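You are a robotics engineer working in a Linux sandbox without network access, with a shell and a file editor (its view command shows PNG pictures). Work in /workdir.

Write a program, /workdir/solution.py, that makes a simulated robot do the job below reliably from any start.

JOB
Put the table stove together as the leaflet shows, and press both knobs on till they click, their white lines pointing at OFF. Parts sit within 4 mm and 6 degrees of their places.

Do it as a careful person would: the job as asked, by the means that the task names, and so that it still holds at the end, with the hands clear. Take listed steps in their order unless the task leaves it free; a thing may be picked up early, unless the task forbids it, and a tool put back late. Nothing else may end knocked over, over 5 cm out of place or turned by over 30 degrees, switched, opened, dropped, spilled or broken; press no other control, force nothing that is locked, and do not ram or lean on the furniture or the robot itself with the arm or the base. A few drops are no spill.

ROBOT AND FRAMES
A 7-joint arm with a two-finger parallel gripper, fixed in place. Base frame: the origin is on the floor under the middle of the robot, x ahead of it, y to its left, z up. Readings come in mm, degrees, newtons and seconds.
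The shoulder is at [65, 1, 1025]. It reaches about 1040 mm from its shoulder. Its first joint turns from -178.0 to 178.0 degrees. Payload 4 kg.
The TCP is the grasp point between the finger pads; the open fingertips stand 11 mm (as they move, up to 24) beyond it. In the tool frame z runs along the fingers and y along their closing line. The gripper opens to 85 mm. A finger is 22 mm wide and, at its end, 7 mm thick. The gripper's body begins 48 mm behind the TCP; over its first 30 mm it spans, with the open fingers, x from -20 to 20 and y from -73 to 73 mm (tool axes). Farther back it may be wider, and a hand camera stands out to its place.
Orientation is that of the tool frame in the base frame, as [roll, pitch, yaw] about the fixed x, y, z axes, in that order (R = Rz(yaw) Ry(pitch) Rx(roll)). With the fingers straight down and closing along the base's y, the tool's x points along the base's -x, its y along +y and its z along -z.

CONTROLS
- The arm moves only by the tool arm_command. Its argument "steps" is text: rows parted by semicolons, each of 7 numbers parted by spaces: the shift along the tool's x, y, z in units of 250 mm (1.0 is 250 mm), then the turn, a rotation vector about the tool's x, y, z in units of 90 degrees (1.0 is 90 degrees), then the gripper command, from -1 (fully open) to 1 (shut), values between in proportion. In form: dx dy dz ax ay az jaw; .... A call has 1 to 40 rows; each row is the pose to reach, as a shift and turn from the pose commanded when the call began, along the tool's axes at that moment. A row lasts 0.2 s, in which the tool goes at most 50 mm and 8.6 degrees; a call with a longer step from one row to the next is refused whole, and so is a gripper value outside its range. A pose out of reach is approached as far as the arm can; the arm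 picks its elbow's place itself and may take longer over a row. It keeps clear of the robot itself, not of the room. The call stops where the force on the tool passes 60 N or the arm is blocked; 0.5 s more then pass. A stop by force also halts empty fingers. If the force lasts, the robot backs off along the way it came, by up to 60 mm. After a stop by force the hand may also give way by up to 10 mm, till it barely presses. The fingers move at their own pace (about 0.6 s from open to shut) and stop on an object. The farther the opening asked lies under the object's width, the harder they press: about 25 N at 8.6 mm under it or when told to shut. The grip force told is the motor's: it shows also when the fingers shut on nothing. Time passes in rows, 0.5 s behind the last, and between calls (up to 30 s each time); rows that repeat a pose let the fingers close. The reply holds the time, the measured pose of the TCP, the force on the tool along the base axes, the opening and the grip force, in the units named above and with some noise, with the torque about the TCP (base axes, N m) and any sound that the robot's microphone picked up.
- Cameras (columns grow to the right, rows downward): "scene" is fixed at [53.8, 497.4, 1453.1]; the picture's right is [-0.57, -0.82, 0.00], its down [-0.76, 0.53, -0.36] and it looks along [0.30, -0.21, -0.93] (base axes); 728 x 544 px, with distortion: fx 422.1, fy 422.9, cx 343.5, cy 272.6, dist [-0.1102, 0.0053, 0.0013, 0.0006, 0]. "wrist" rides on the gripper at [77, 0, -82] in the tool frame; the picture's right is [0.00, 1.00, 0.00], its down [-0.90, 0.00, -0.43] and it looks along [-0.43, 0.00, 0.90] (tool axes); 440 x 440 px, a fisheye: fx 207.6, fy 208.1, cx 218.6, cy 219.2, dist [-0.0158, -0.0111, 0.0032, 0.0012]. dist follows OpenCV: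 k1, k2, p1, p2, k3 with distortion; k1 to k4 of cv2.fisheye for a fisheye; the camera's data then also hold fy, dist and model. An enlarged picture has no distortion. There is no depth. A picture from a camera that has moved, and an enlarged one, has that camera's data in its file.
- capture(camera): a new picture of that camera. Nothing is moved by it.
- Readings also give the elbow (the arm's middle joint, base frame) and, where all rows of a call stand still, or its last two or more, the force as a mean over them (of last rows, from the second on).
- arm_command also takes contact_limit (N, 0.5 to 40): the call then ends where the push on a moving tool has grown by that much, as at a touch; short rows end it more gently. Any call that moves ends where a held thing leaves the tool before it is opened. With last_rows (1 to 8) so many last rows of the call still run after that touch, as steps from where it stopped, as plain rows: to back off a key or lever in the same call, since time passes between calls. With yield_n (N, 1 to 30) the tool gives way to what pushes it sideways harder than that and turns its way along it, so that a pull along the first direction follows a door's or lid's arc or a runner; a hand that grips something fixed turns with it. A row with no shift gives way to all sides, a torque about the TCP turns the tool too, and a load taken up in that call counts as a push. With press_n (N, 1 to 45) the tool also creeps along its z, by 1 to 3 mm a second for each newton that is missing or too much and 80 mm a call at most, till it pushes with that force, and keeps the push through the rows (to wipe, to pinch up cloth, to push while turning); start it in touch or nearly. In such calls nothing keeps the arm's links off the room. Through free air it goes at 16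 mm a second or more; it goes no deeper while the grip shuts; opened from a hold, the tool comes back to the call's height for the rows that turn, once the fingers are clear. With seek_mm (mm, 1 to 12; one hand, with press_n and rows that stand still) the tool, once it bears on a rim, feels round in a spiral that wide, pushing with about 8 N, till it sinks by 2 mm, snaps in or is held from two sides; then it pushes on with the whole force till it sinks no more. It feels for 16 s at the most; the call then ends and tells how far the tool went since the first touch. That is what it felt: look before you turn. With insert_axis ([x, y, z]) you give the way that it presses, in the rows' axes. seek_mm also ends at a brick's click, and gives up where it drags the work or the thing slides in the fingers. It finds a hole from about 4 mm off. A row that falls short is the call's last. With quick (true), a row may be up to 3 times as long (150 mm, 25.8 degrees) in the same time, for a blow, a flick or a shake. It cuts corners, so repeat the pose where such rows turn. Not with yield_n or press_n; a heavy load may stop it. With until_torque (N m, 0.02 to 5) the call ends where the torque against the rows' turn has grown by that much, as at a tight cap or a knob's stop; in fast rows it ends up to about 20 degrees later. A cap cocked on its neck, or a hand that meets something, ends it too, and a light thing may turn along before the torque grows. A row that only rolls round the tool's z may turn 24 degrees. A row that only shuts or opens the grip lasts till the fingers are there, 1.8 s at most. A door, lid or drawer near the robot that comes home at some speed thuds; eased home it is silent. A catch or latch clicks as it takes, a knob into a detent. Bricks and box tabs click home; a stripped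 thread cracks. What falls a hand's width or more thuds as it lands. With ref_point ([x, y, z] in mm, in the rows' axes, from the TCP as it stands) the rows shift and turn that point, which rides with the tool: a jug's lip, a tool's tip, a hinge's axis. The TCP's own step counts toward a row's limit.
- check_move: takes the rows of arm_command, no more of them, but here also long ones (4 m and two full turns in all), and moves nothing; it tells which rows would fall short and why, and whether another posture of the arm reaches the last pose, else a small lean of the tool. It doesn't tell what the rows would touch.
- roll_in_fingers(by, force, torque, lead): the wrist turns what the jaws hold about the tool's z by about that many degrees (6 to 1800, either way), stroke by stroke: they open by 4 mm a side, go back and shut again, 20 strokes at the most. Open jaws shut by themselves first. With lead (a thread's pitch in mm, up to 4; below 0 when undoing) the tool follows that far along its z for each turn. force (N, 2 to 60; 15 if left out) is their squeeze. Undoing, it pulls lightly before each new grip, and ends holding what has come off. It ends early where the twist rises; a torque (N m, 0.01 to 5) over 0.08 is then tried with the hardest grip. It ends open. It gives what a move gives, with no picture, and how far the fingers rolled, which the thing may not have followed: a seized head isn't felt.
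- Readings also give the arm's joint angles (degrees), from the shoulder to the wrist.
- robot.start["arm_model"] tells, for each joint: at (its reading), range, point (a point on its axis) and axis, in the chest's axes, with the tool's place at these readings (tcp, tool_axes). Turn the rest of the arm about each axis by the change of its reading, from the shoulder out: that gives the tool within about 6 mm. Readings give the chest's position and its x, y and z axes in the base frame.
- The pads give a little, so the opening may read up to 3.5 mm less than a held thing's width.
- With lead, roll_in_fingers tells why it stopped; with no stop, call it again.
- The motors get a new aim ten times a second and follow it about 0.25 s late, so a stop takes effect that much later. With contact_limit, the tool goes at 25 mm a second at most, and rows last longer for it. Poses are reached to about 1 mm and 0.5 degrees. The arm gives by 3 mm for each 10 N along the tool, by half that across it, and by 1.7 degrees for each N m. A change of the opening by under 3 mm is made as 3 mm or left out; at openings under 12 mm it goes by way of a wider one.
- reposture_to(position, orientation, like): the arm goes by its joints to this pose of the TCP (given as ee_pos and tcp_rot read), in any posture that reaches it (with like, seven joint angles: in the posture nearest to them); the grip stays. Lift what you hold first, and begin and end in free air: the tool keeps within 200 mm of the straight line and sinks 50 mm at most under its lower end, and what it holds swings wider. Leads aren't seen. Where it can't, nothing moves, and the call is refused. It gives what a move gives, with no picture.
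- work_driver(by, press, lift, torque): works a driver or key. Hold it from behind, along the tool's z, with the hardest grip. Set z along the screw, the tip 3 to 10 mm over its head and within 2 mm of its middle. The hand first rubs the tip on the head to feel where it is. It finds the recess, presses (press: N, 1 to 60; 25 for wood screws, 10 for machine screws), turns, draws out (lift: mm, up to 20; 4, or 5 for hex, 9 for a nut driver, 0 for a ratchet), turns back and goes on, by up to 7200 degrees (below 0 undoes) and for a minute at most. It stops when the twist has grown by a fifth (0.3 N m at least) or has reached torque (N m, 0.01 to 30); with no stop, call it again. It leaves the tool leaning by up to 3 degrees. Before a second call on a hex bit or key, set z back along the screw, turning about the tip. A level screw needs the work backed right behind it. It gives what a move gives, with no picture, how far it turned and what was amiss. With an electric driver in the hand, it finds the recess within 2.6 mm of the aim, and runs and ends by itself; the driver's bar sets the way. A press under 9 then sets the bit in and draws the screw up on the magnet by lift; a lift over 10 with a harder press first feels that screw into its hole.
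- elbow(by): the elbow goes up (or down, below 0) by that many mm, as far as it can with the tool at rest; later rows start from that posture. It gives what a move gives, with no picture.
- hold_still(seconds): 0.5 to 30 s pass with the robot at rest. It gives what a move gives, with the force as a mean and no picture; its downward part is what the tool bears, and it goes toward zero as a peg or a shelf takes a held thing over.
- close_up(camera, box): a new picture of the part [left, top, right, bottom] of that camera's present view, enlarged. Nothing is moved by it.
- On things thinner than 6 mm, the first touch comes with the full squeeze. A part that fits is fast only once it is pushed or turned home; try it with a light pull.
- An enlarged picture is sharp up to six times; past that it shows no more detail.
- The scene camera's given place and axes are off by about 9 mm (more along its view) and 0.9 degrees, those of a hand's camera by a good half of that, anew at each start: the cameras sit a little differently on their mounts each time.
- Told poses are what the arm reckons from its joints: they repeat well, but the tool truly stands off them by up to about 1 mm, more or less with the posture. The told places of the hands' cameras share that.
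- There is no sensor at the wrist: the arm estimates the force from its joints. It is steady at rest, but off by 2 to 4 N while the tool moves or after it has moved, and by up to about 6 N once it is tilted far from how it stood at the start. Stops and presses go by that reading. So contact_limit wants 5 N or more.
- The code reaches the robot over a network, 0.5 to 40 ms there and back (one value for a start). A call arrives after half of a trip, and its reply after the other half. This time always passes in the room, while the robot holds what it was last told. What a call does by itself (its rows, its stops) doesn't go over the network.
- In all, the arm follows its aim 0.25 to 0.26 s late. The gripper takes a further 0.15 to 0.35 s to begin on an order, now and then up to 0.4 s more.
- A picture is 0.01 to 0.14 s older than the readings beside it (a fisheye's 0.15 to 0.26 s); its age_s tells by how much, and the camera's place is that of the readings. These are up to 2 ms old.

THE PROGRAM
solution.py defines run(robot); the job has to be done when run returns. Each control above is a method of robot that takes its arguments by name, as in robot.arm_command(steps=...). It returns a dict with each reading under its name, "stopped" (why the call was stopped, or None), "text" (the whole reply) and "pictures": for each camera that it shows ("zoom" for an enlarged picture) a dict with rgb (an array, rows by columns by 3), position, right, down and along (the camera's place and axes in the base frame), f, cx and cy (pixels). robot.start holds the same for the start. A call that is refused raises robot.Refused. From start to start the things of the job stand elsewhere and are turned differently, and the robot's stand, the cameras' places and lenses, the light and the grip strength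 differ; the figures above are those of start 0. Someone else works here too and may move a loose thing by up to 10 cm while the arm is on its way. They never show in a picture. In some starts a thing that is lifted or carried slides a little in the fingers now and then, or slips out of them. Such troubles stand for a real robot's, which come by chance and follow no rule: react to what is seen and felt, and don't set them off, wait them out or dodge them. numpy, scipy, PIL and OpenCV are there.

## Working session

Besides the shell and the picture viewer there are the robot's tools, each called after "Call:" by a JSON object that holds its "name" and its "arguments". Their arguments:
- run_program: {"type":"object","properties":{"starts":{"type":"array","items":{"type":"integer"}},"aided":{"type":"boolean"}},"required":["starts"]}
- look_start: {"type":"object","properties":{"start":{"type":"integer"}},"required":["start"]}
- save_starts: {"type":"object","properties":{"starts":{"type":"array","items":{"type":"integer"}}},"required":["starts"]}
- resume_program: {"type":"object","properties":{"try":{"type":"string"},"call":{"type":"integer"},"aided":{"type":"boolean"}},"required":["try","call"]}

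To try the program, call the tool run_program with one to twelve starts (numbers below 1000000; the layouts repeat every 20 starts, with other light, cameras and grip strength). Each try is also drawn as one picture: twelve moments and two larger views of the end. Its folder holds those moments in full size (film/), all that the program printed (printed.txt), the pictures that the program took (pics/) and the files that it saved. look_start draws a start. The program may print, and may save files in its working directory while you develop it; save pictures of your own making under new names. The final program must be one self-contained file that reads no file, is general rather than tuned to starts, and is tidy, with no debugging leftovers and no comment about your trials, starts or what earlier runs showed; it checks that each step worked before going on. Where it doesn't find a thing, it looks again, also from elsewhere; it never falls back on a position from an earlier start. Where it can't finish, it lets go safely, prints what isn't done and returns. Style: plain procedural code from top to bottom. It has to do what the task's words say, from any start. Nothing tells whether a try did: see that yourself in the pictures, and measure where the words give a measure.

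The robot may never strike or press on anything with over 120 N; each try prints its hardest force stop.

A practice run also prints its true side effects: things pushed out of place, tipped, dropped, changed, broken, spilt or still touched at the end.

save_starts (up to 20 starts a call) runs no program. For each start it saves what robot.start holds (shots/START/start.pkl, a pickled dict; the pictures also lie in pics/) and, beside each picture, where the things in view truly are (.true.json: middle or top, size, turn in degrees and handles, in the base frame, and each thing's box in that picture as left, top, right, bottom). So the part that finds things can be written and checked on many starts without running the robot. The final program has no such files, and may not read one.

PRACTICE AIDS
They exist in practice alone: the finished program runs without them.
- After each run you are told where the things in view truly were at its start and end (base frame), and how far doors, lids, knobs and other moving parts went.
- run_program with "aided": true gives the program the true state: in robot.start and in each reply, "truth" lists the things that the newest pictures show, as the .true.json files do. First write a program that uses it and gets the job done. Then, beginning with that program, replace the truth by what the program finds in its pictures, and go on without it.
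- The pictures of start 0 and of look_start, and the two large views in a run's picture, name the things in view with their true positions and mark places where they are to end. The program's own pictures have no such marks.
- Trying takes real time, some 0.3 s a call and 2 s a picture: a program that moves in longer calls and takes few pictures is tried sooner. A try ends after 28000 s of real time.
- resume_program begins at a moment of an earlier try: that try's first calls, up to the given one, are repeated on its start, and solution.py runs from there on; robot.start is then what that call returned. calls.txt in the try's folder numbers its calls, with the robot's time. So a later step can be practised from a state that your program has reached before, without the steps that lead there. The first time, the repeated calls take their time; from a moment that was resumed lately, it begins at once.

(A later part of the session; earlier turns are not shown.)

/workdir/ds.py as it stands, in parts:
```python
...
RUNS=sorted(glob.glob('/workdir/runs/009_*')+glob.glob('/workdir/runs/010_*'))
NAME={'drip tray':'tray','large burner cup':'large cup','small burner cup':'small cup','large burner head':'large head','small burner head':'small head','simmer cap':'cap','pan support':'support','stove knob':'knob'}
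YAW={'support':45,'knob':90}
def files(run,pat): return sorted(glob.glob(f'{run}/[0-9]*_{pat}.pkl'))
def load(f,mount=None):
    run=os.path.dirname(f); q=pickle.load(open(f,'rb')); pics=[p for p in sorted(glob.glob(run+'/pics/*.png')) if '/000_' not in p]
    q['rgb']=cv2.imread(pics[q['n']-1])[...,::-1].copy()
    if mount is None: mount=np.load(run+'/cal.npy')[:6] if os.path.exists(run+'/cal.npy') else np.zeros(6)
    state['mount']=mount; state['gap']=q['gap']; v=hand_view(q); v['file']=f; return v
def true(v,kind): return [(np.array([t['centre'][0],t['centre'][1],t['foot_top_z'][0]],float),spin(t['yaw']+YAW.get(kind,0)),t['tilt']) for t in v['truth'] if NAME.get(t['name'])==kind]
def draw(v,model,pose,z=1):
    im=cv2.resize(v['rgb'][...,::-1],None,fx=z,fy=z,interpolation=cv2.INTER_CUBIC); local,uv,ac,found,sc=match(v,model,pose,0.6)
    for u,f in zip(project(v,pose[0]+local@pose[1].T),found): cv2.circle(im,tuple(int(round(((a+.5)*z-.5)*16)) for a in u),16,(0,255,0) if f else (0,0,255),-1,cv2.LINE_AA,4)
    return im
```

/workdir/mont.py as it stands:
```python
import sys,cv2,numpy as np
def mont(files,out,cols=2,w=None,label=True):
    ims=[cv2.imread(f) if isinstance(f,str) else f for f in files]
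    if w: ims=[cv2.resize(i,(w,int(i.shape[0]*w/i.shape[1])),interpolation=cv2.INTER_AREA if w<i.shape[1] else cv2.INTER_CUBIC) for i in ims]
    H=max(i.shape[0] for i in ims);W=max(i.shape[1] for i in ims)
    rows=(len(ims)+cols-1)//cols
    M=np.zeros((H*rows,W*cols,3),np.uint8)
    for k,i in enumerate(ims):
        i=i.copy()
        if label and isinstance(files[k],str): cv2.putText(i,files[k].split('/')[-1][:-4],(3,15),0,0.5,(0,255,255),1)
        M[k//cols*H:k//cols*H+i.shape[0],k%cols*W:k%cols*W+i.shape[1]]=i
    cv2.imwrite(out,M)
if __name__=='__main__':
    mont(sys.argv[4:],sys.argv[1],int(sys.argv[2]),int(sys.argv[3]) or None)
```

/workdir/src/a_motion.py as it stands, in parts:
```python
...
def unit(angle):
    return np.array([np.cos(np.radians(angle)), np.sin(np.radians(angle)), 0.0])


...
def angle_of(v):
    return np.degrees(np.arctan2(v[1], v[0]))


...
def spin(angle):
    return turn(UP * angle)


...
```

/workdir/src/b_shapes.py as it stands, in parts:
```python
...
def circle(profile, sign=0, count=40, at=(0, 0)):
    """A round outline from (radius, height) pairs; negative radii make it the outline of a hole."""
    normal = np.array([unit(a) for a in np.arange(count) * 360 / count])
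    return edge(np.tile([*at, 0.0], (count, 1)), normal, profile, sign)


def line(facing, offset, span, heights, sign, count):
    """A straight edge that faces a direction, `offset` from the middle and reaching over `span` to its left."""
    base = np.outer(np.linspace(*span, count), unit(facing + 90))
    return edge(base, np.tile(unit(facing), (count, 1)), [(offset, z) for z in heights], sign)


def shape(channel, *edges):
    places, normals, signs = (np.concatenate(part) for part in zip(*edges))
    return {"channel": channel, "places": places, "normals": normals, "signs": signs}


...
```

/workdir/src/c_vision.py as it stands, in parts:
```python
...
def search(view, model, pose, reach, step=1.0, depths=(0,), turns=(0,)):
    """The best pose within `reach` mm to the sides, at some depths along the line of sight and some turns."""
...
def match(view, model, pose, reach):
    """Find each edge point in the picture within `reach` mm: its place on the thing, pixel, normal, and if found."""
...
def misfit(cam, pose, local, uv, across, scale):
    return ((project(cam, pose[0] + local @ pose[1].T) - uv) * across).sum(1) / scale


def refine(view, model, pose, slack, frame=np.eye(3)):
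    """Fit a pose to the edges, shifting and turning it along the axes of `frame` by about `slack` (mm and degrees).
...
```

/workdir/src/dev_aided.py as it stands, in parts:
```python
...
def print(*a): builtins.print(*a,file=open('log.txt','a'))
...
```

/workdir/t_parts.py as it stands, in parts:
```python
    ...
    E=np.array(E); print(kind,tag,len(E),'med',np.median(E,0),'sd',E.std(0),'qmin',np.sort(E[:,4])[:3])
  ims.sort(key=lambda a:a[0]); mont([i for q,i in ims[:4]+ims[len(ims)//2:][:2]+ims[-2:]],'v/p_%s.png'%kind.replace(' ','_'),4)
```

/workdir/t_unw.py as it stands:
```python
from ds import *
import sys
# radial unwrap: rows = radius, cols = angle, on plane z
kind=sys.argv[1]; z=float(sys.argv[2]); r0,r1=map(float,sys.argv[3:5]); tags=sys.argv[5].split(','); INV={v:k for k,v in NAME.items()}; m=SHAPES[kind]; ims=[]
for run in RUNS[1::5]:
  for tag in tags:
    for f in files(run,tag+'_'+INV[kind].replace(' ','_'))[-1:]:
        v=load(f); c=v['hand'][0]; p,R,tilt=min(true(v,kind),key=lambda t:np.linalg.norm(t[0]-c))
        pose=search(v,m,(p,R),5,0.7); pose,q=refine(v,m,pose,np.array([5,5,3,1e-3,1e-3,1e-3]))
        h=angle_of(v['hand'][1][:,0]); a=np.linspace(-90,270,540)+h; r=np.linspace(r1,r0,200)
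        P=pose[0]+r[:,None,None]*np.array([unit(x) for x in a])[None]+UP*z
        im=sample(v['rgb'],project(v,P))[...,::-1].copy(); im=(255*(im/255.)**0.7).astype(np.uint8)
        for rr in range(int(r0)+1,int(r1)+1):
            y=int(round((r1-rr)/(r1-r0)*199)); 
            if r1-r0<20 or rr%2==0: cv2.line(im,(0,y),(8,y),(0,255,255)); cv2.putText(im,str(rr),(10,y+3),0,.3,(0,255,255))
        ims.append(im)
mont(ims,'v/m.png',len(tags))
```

View /workdir/v/m.png

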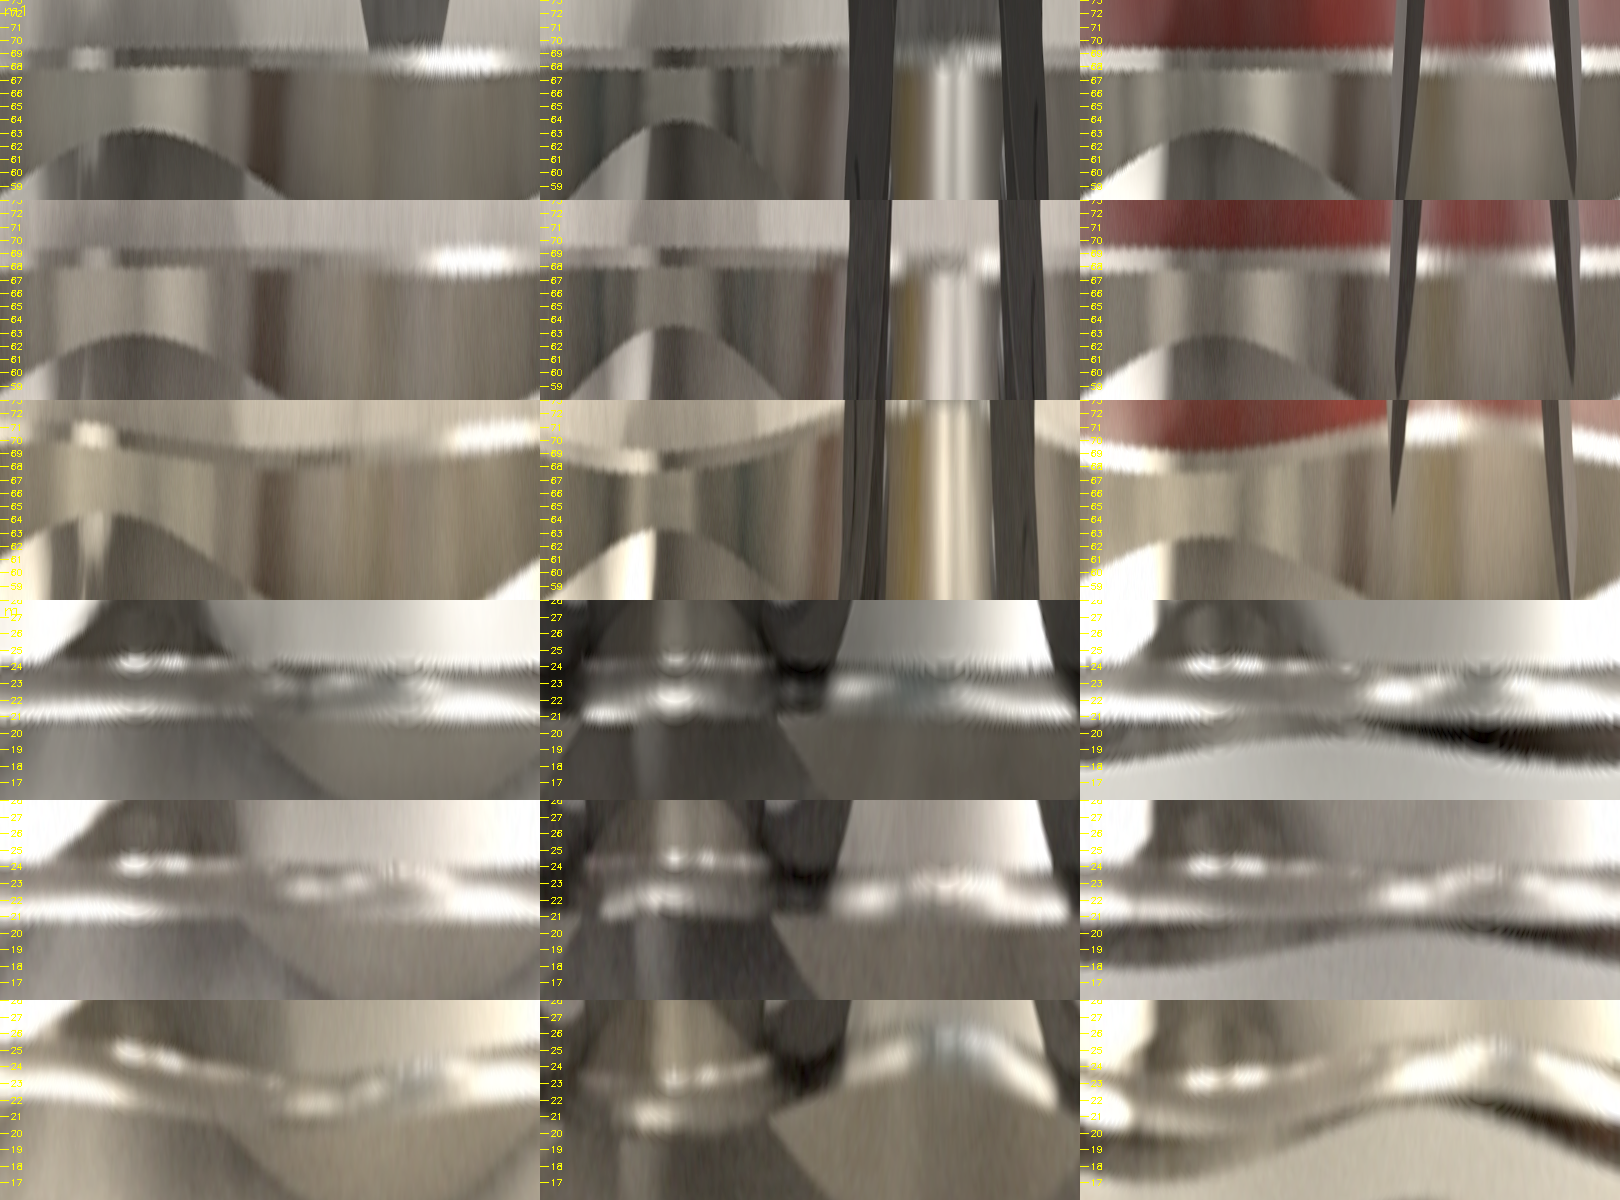

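```bash
cd /workdir && cat > t_reg.py <<'E'
from ds import *
import sys,scipy.sparse as sp, scipy.sparse.linalg as spl
INV={v:k for k,v in NAME.items()}
def data(kind,tags):
    D=[]
    for run in RUNS:
      for tag in tags:
        for f in files(run,tag+'_'+INV[kind].replace(' ','_')):
            v=load(f); T=true(v,kind)
            if not T: continue
            c=v['hand'][0]; p,R,tilt=min(T,key=lambda t:np.linalg.norm(t[0]-c))
            if np.linalg.norm((p-c)[:2])>120 or tilt>1: continue
            D.append((v,p,R,tag))
    return D
def tune(kind,build,x,sig,tags=('near','last','lift','over','done'),its=3):
    x=np.array(x,float); x0=x.copy(); sig=np.array(sig,float); D=data(kind,tags); n=len(x)
    for it in range(its):
        m=build(x); dm=[build(x+0.01*e) for e in np.eye(n)]; flat=m['places'].reshape(-1,3); DM=np.array([(d['places'].reshape(-1,3)-flat)/0.01 for d in dm])
        H=np.diag(1/sig**2); g=(x0-x)/sig**2; E={t:[] for t in tags}; ims=[]; Rs=[]
        for v,p,R,tag in D:
            pose=search(v,m,(p,R),3,0.7,depths=(-2,0,2)); pose,q=refine(v,m,pose,np.array([5,5,3,1e-3,1e-3,3 if kind in YAW else 1e-3]))
            h=angle_of(v['hand'][1][:,0]); e=spin(-h)@(pose[0]-p); E[tag].append([*e,q])
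            if it==its-1:
                im=draw(v,m,pose); cv2.putText(im,f"{v['file'].split('/')[-2][-7:]} {tag} q{q:.2f} {e.round(1)}",(3,14),0,.45,(0,255,255),1); ims.append((q-0.1*np.linalg.norm(e),im))
            if q<0.5 or np.linalg.norm(e)>5: continue
            l,uv,ac,fo,sc=match(v,m,pose,0.6); l,uv,ac=l[fo],uv[fo],ac[fo]; idx=np.linalg.norm(l[:,None]-flat,axis=2).argmin(1)
            r=misfit(v,pose,l,uv,ac,sc); J=np.column_stack([(misfit(v,pose,l+0.01*d,uv,ac,sc)-r)/0.01 for d in np.eye(3)]); A=np.einsum('nij,ij->in',DM[:,idx],J)
            w=1/np.hypot(0.15,r)/3; Rs.append(np.median(abs(r)))
            Jp=np.vstack([J*w[:,None],np.eye(3)/2]); Ap=np.vstack([A*w[:,None],np.zeros((3,n))]); rp=np.r_[r*w,(pose[0]-p)@pose[1]/2]
            Pm=np.eye(len(rp))-Jp@np.linalg.pinv(Jp); H+=Ap.T@Pm@Ap; g-=Ap.T@Pm@rp
        if it<its-1: x=x+np.linalg.solve(H,g)
    print(kind,x.round(2).tolist(),'res',round(np.median(Rs),3))
    for t in tags: e=np.array(E[t]); print('   ',t,len(e),np.median(e,0),1.48*np.median(abs(e-np.median(e,0)),0),np.sort(e[:,3])[:3])
    ims.sort(key=lambda a:a[0]); mont([i for q,i in ims[:6]+ims[len(ims)//2:][:1]+ims[-1:]],'v/p_%s.png'%kind.replace(' ','_'),4)
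if __name__=='__main__':
  K=sys.argv[1].split(',')
  if 'tray' in K: tune('tray',lambda x:shape("pale",circle([(x[0],x[1])],0,48),circle([(x[2],x[3])],0,48),circle([(x[4],x[5])],0,48),circle([(x[6],x[7])],0,24),circle([(x[8],x[9])],0,24)),[69.9,12,68.4,12,61.5,2,24.3,11.5,21,11.5],[.03,1,1,1,1,1,1,1,1,1],its=4)
  for k,r in(('large cup',29.5),('small cup',23.5)):
    if k in K: tune(k,lambda x:shape("pale",circle([(x[0],x[1])],1,32),circle([(x[2],x[3])]),circle([(x[4],x[5])])),[8.8,25,r-4.7,32,r,32],[1,1,1,1,.1,1],its=4)
E
(python3 t_reg.py tray &  python3 t_reg.py "large cup,small cup"; wait); python3 t_unw.py "large cup" 32 18 33 near,lift,done; cp v/m.png v/m1.png;  python3 t_unw.py "large head" 17 20 33 near,lift,done; python3 mont.py v/m.png 1 0 v/m1.png v/m.png
```

```text
large cup [8.84, 24.58, 24.44, 31.24, 29.41, 31.42] res 0.063
    near 17 [-0.3   0.06 -0.05  0.96] [1.03 0.58 0.71 0.01] [0.92 0.93 0.95]
    last 13 [ 0.04 -0.02  0.14  0.95] [1.07 0.83 0.76 0.01] [0.   0.89 0.93]
    lift 15 [ 0.18  0.14 -0.01  0.95] [0.7  1.19 0.62 0.02] [0.88 0.89 0.93]
    over 15 [-0.19 -0.24  0.09  0.95] [0.56 0.86 0.77 0.03] [0.88 0.92 0.93]
    done 16 [-0.02 -0.16 -0.28  0.95] [0.98 0.72 0.62 0.01] [0.92 0.94 0.94]
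small cup [8.85, 24.48, 18.45, 31.16, 23.43, 31.46] res 0.057
    near 16 [ 0.05 -0.17 -0.3   0.96] [0.56 0.46 0.42 0.01] [0.93 0.96 0.96]
    last 12 [ 0.41 -0.06 -0.14  0.96] [0.78 0.76 0.4  0.01] [0.94 0.95 0.96]
    lift 16 [ 0.06 -0.17 -0.09  0.96] [0.74 0.96 0.35 0.03] [0.92 0.92 0.93]
    over 16 [-0.15  0.03  0.07  0.97] [0.6  0.68 0.19 0.02] [0.93 0.95 0.95]
    done 16 [ 0.05  0.08 -0.29  0.97] [0.73 0.7  0.39 0.01] [0.93 0.95 0.96]
tray [69.93, 12.94, 68.34, 12.69, 61.34, 3.43, 24.34, 12.61, 20.95, 12.65] res 0.13
    near 33 [ 0.06  0.08 -0.4   0.72] [1.09 0.95 0.57 0.04] [0.66 0.66 0.66]
    last 25 [ 1.29 -0.01 -0.07  0.71] [1.51 1.25 0.96 0.05] [0.63 0.65 0.65]
    lift 32 [-0.09 -0.14 -0.21  0.71] [0.99 0.7  0.7  0.04] [0.56 0.61 0.61]
    over 32 [ 0.13  0.07 -0.17  0.73] [0.74 0.83 0.81 0.04] [0.65 0.67 0.68]
    done 32 [ 0.54  0.02 -0.41  0.76] [0.77 0.72 0.84 0.05] [0.7 0.7 0.7]
```

View /workdir/v/m.png

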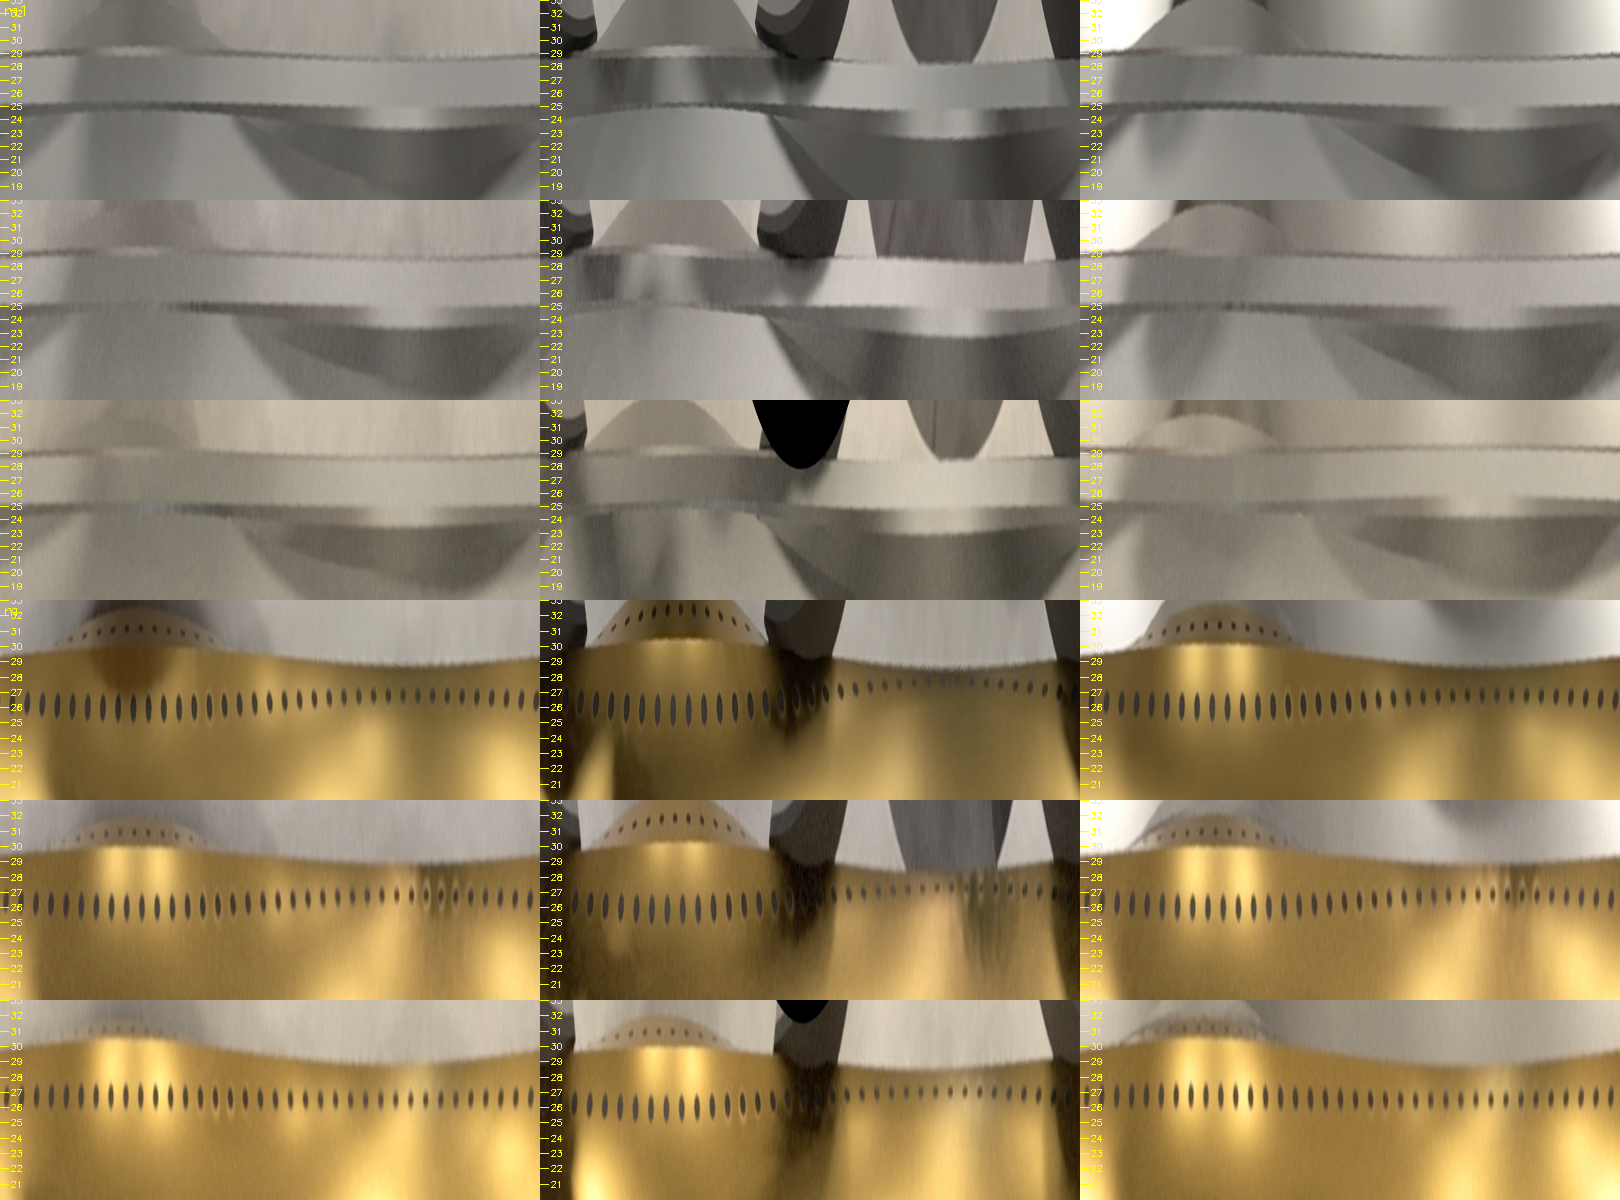

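```bash
cd /workdir && cat >> t_reg.py <<'E'
  for k,r in(('large head',29.5),('small head',23.5)):
    if k in K: tune(k,lambda x:shape("brass",circle([(x[0],x[1])],-1,64)),[r,15],[.03,1],its=3)
  if 'cap' in K: tune('cap',lambda x:shape("red",circle([(x[0],x[1])],1,64)),[14,16],[.03,1],its=3)
E
(python3 t_reg.py cap &  python3 t_reg.py "large head,small head"; wait)
```

```text
cap [13.98, 16.57] res 0.038
    near 17 [-0.28 -0.01 -0.13  0.88] [0.83 0.95 0.44 0.05] [0.67 0.83 0.83]
    last 13 [-0.18 -0.21  0.01  0.83] [1.67 0.7  0.5  0.02] [0.   0.73 0.8 ]
    lift 15 [-1.02 -0.19 -0.22  0.78] [1.56 0.96 0.75 0.07] [0.   0.62 0.69]
    over 13 [-1.43  0.02  0.4   0.64] [3.33 0.6  4.65 0.05] [0.57 0.59 0.61]
    done 14 [0.02 0.06 0.42 0.8 ] [0.67 0.65 0.57 0.02] [0.78 0.78 0.78]
large head [29.49, 14.63] res 0.097
    near 16 [-0.36 -0.13 -0.29  1.  ] [0.77 1.13 0.58 0.  ] [1. 1. 1.]
    last 12 [-0.14  0.42 -0.05  1.  ] [1.04 0.82 0.67 0.  ] [0.95 0.98 1.  ]
    lift 16 [-0.37 -0.15  0.24  1.  ] [0.68 0.99 0.54 0.  ] [0.97 0.98 1.  ]
    over 16 [0.18 0.02 0.68 1.  ] [0.49 0.68 0.78 0.  ] [0.9  0.96 0.97]
    done 16 [-0.64  0.   -0.35  1.  ] [0.84 0.85 0.52 0.  ] [1. 1. 1.]
small head [23.49, 14.77] res 0.076
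    near 17 [ 0.09  0.28 -0.37  1.  ] [0.77 0.77 0.39 0.  ] [1. 1. 1.]
    last 13 [ 0.02  0.22 -0.26  1.  ] [0.88 0.67 0.53 0.  ] [1. 1. 1.]
    lift 16 [ 0.25 -0.16  0.34  1.  ] [0.34 0.71 0.47 0.  ] [0.97 0.97 0.97]
    over 16 [ 0.39 -0.23  0.82  1.  ] [0.8  0.9  0.61 0.  ] [0.94 0.95 0.96]
    done 16 [ 0.01  0.31 -0.51  1.  ] [0.66 1.02 0.54 0.  ] [1. 1. 1.]
```

View /workdir/v/p_tray.png

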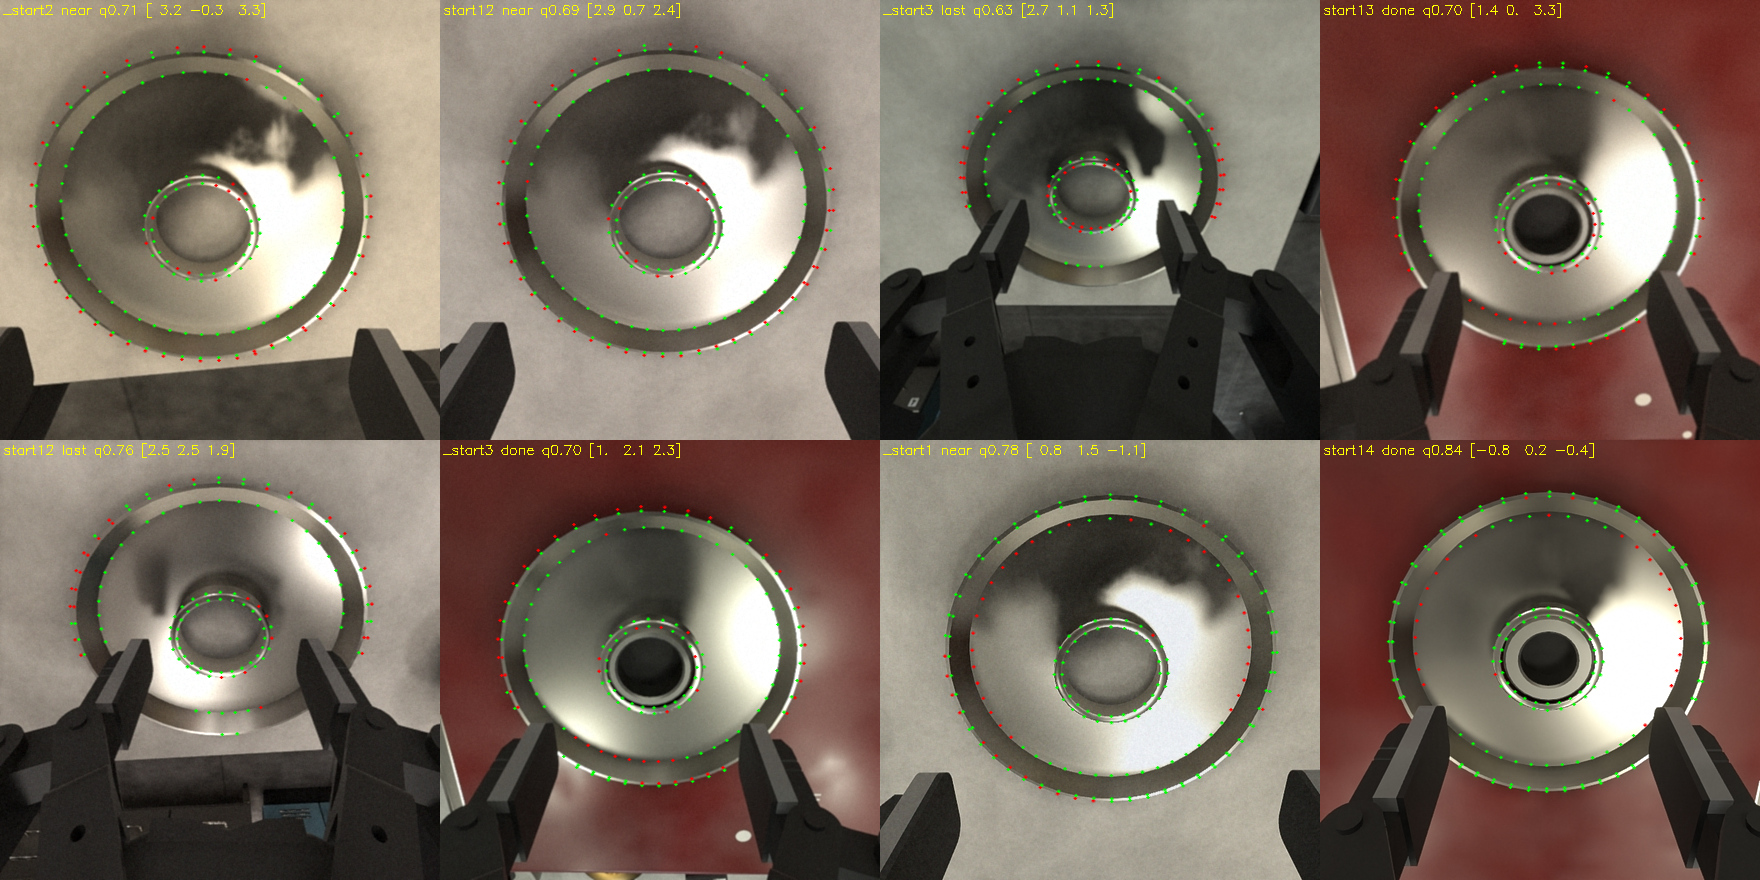

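```bash
cd /workdir && cat > t_r2.py <<'E'
from t_reg import *
K=sys.argv[1].split(',')
if 'tray' in K: tune('tray',lambda x:shape("pale",circle([(x[0],x[1])],0,48),circle([(x[2],x[3])],0,48),circle([(x[4],x[5])],0,48),circle([(x[6],x[7])],0,24),circle([(x[8],x[9])],0,24)),[69.9,12.3,68.4,12.3,62.5,2.2,24.3,12,21,12],[.03,1,1,1,1,1,1,1,1,1],its=4)
if 'cap' in K: tune('cap',lambda x:shape("red",circle([(x[0],x[1]),(x[0],x[2]),(x[3],x[4]),(x[5],x[6])],1,64)),[14,8,16.3,12.3,17.6,9,18.6],[.03,1,1,.5,.5,.5,.5],its=4)
for k,r in(('large head',29.5),('small head',23.5)):
    if k in K: tune(k,lambda x:shape("brass",circle([(x[0],x[1]),(x[2],x[3]),(x[4],x[5])],-1,64)),[r,14.6,r-1.7,16.0,r-4,17.4],[.03,1,.3,.5,.3,.5],its=4)
E
(python3 t_r2.py tray &  python3 t_r2.py "cap,large head,small head"; wait)
```

```text
tray [69.9, 12.58, 68.33, 12.11, 62.84, 2.09, 24.56, 11.87, 20.96, 12.29] res 0.124
    near 33 [ 0.04  0.05 -0.08  0.88] [0.98 0.89 0.42 0.03] [0.83 0.83 0.84]
    last 25 [ 0.67  0.01 -0.42  0.86] [0.8  1.07 0.61 0.02] [0.81 0.82 0.83]
    lift 32 [-0.05 -0.16  0.1   0.89] [0.89 0.76 0.72 0.05] [0.77 0.82 0.82]
    over 32 [0.2  0.03 0.23 0.93] [0.74 0.88 0.8  0.02] [0.88 0.89 0.91]
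    done 32 [ 0.2   0.04 -0.19  0.91] [0.76 0.56 0.43 0.04] [0.84 0.87 0.88]
cap [13.97, 7.58, 16.7, 12.3, 17.6, 9.0, 18.6] res 0.028
    near 17 [-0.31 -0.01 -0.31  0.97] [0.86 0.96 0.31 0.02] [0.75 0.78 0.91]
    last 13 [-0.09 -0.21  0.01  0.97] [1.53 0.68 0.33 0.05] [0.   0.62 0.94]
    lift 15 [-0.71 -0.13  0.02  1.  ] [1.01 1.03 0.67 0.  ] [0.   0.85 0.86]
    over 13 [0.04 0.09 0.29 0.74] [1.37 0.36 1.12 0.16] [0.53 0.6  0.62]
    done 14 [-0.47  0.05 -0.2   0.98] [0.93 0.62 0.61 0.01] [0.94 0.98 0.98]
large head [29.49, 14.57, 27.8, 16.01, 25.5, 17.4] res 0.095
    near 16 [-0.37 -0.13 -0.23  1.  ] [0.77 1.13 0.59 0.  ] [1. 1. 1.]
    last 12 [-0.15  0.42  0.01  1.  ] [1.03 0.83 0.66 0.  ] [0.95 0.98 1.  ]
    lift 16 [-0.36 -0.15  0.28  1.  ] [0.7  1.   0.56 0.  ] [0.97 0.98 1.  ]
    over 16 [ 0.18 -0.07  0.61  1.  ] [0.61 0.57 0.66 0.  ] [0.9  0.96 0.97]
    done 16 [-0.64 -0.   -0.29  1.  ] [0.84 0.86 0.51 0.  ] [1. 1. 1.]
small head [23.49, 14.74, 21.8, 16.0, 19.5, 17.4] res 0.075
    near 17 [ 0.05  0.29 -0.35  1.  ] [0.82 0.77 0.38 0.  ] [1. 1. 1.]
    last 13 [ 0.01  0.22 -0.23  1.  ] [0.88 0.68 0.53 0.  ] [1. 1. 1.]
    lift 16 [ 0.28 -0.13  0.35  1.  ] [0.33 0.69 0.42 0.  ] [0.97 0.97 0.97]
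    over 16 [ 0.35 -0.22  0.85  1.  ] [0.86 0.9  0.61 0.  ] [0.94 0.95 0.96]
    done 16 [ 0.01  0.31 -0.5   1.  ] [0.65 1.02 0.53 0.  ] [1. 1. 1.]
```

View /workdir/v/p_cap.png

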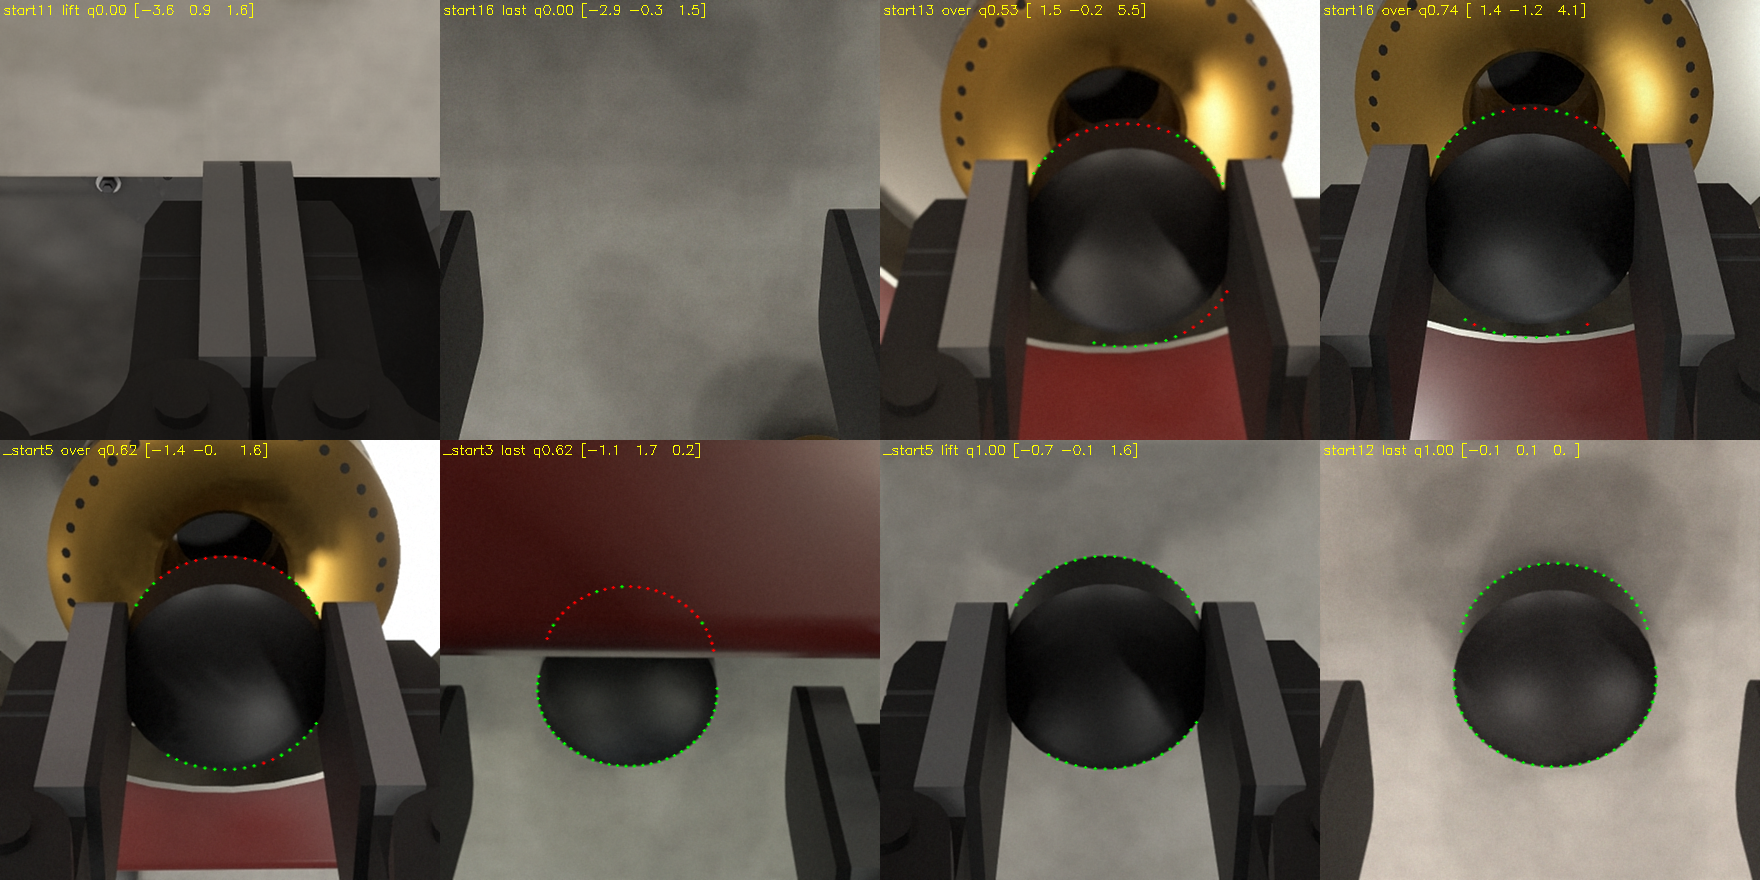

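```bash
cd /workdir && python3 - <<'E'
s=open('t_reg.py').read()
s=s.replace("its=3):\n    x=np","its=3,turns=(0,)):\n    x=np").replace("depths=(-2,0,2))","depths=(-2,0,2),turns=turns)").replace("3 if kind in YAW else 1e-3","3 if kind in YAW or len(turns)>1 else 1e-3")
open('t_reg.py','w').write(s)
E
cat > t_r2.py <<'E'
from t_reg import *
K=sys.argv[1].split(',')
for k,r in(('large cup',29.5),('small cup',23.5)):
    if k in K: tune(k,lambda x:shape("pale",circle([(x[0],x[1])],1,48),circle([(x[2],x[3])],0,32),circle([(x[4],x[5])],0,32),circle([(x[6],x[7])],0,32)),[8.85,24.5,r-5.05,31.2,r-.08,31.3,r-4.2,32],[1,1,1,1,.1,1,1,1],its=4)
for k,r in(('large head',29.5),('small head',23.5)):
    if k in K: tune(k,lambda x:shape("red",circle([(x[0],x[1])],0,48),*[circle([(x[2],x[4])],1,4,unit(a)[:2]*x[3]) for a in range(0,360,10)]),[r,14.6,.8,r*.87-(0 if r>25 else .6),16.2],[.03,1,.3,.5,.5],its=4,turns=np.arange(0,10,1.5))
if 'knob' in K: tune('knob',lambda x:shape("red",circle([(x[0],x[1]),(x[0],x[2])],1,48),line(90,x[3],(-15.5,-5.5),(x[4],),-1,10),line(-90,x[3],(5.5,15.5),(x[4],),-1,10),line(0,x[5],(-.6,.6),(x[4],),-1,6),line(180,x[6],(-.6,.6),(x[4],),-1,6)),[20,0,2.5,1.4,26,16.8,-3.6],[.05,.3,1,1,.3,1,1],its=4)
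if 'support' in K: tune('support',lambda x:shape("red",circle([(x[0],x[1]),(x[0],x[2])],1,48),circle([(x[3],x[1]),(x[3],x[2])],1,48),*[e for a in (0,90,180,270) for e in [line(a+90,x[4],(-72,-45),(x[5],x[6]),1,6),line(a-90,x[4],(45,72),(x[5],x[6]),1,6),line(a+180,x[7],(-1,1),(x[5],x[6]),1,2),line(a,x[8],(-1,1),(x[6],),1,2)]]),[79,0,6,-72,2.5,54,64,-41,88],[1,.1,1,1,.2,2,.3,1,1],its=4,tags=('near','last','lift','over'))
E
(python3 t_r2.py "large cup,small cup,knob,support" &  python3 t_r2.py "large head,small head"; wait); python3 mont.py v/m.png 1 1400 v/p_knob.png v/p_support.png
```

```text
large head [29.51, 14.77, 0.7, 26.11, 16.97] res 0.087
    near 16 [-0.19 -0.16  0.11  0.99] [0.64 1.13 0.45 0.01] [0.98 0.98 0.98]
    last 12 [0.12 0.4  0.14 0.96] [0.88 0.81 0.26 0.02] [0.9  0.9  0.94]
    lift 16 [-0.32 -0.18  0.33  0.89] [0.56 0.95 0.55 0.06] [0.8  0.81 0.81]
    over 16 [-0.14 -0.08  0.35  0.88] [0.48 0.58 0.33 0.04] [0.83 0.84 0.85]
    done 16 [-0.53 -0.04 -0.13  0.99] [0.83 0.81 0.44 0.01] [0.97 0.97 0.98]
small head [23.51, 14.77, 0.74, 20.12, 16.95] res 0.09
    near 17 [0.12 0.25 0.02 0.99] [0.88 0.76 0.28 0.01] [0.95 0.96 0.96]
    last 13 [-0.15  0.2   0.1   0.97] [0.62 0.7  0.37 0.01] [0.96 0.96 0.96]
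    lift 16 [ 0.24 -0.19  0.41  0.88] [0.26 0.67 0.5  0.04] [0.77 0.82 0.83]
    over 16 [ 0.09 -0.17  0.49  0.89] [0.83 0.96 0.61 0.04] [0.81 0.85 0.85]
    done 16 [ 0.05  0.25 -0.1   0.99] [0.6  1.02 0.38 0.01] [0.97 0.98 0.98]
large cup [8.84, 24.54, 24.38, 31.2, 29.45, 31.66, 25.39, 32.22] res 0.048
    near 17 [-0.32  0.07  0.04  0.97] [1.09 0.56 0.47 0.02] [0.93 0.94 0.94]
    last 13 [ 0.01 -0.01  0.02  0.97] [1.09 0.84 0.76 0.02] [0.   0.9  0.92]
    lift 15 [0.19 0.15 0.02 0.95] [0.69 1.21 0.57 0.02] [0.92 0.92 0.93]
    over 15 [-0.12 -0.22  0.18  0.92] [0.53 0.89 0.72 0.04] [0.9 0.9 0.9]
    done 16 [-0.06 -0.12 -0.26  0.95] [0.9  0.72 0.51 0.02] [0.9  0.92 0.93]
small cup [8.85, 24.4, 18.43, 31.07, 23.47, 31.52, 19.41, 32.09] res 0.047
    near 16 [ 0.04 -0.19 -0.06  0.98] [0.63 0.44 0.42 0.01] [0.96 0.97 0.97]
    last 12 [ 0.36 -0.06 -0.2   0.97] [0.76 0.74 0.4  0.02] [0.94 0.94 0.96]
    lift 16 [-0.04 -0.18 -0.08  0.96] [0.66 0.99 0.39 0.02] [0.93 0.93 0.93]
    over 16 [-0.17  0.03  0.12  0.96] [0.61 0.68 0.28 0.01] [0.92 0.92 0.94]
    done 16 [-0.01  0.08 -0.23  0.98] [0.71 0.64 0.33 0.02] [0.95 0.95 0.96]
knob [19.86, -0.41, 2.88, 1.42, 26.13, 16.25, -2.77] res 0.05
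    near 30 [-0.36  0.27 -0.83  0.93] [0.74 0.76 0.57 0.  ] [0.93 0.93 0.93]
    last 24 [-0.37  0.2  -0.23  0.93] [0.84 1.04 0.35 0.02] [0.91 0.91 0.92]
    lift 30 [-0.35 -0.03  0.2   0.96] [0.84 1.04 0.44 0.03] [0.91 0.91 0.91]
    over 29 [-0.23 -0.08  0.15  0.96] [0.91 1.04 0.61 0.02] [0.91 0.91 0.93]
    done 30 [-0.31  0.03 -0.15  0.93] [0.89 0.82 0.47 0.  ] [0.92 0.93 0.93]
support [79.64, 0.1, 6.05, -72.6, 2.39, 52.51, 63.25, -41.94, 89.87] res 0.212
    near 31 [ 0.09  0.34 -0.6   0.86] [0.87 1.1  0.62 0.03] [0.76 0.81 0.83]
    last 24 [ 0.34  0.16 -0.49  0.85] [0.99 1.07 0.6  0.03] [0.77 0.8  0.8 ]
    lift 30 [0.2  0.26 0.58 0.84] [1.01 0.97 0.83 0.04] [0.67 0.72 0.75]
    over 28 [0.01 0.69 0.66 0.8 ] [0.71 1.05 0.8  0.02] [0.72 0.77 0.78]
```

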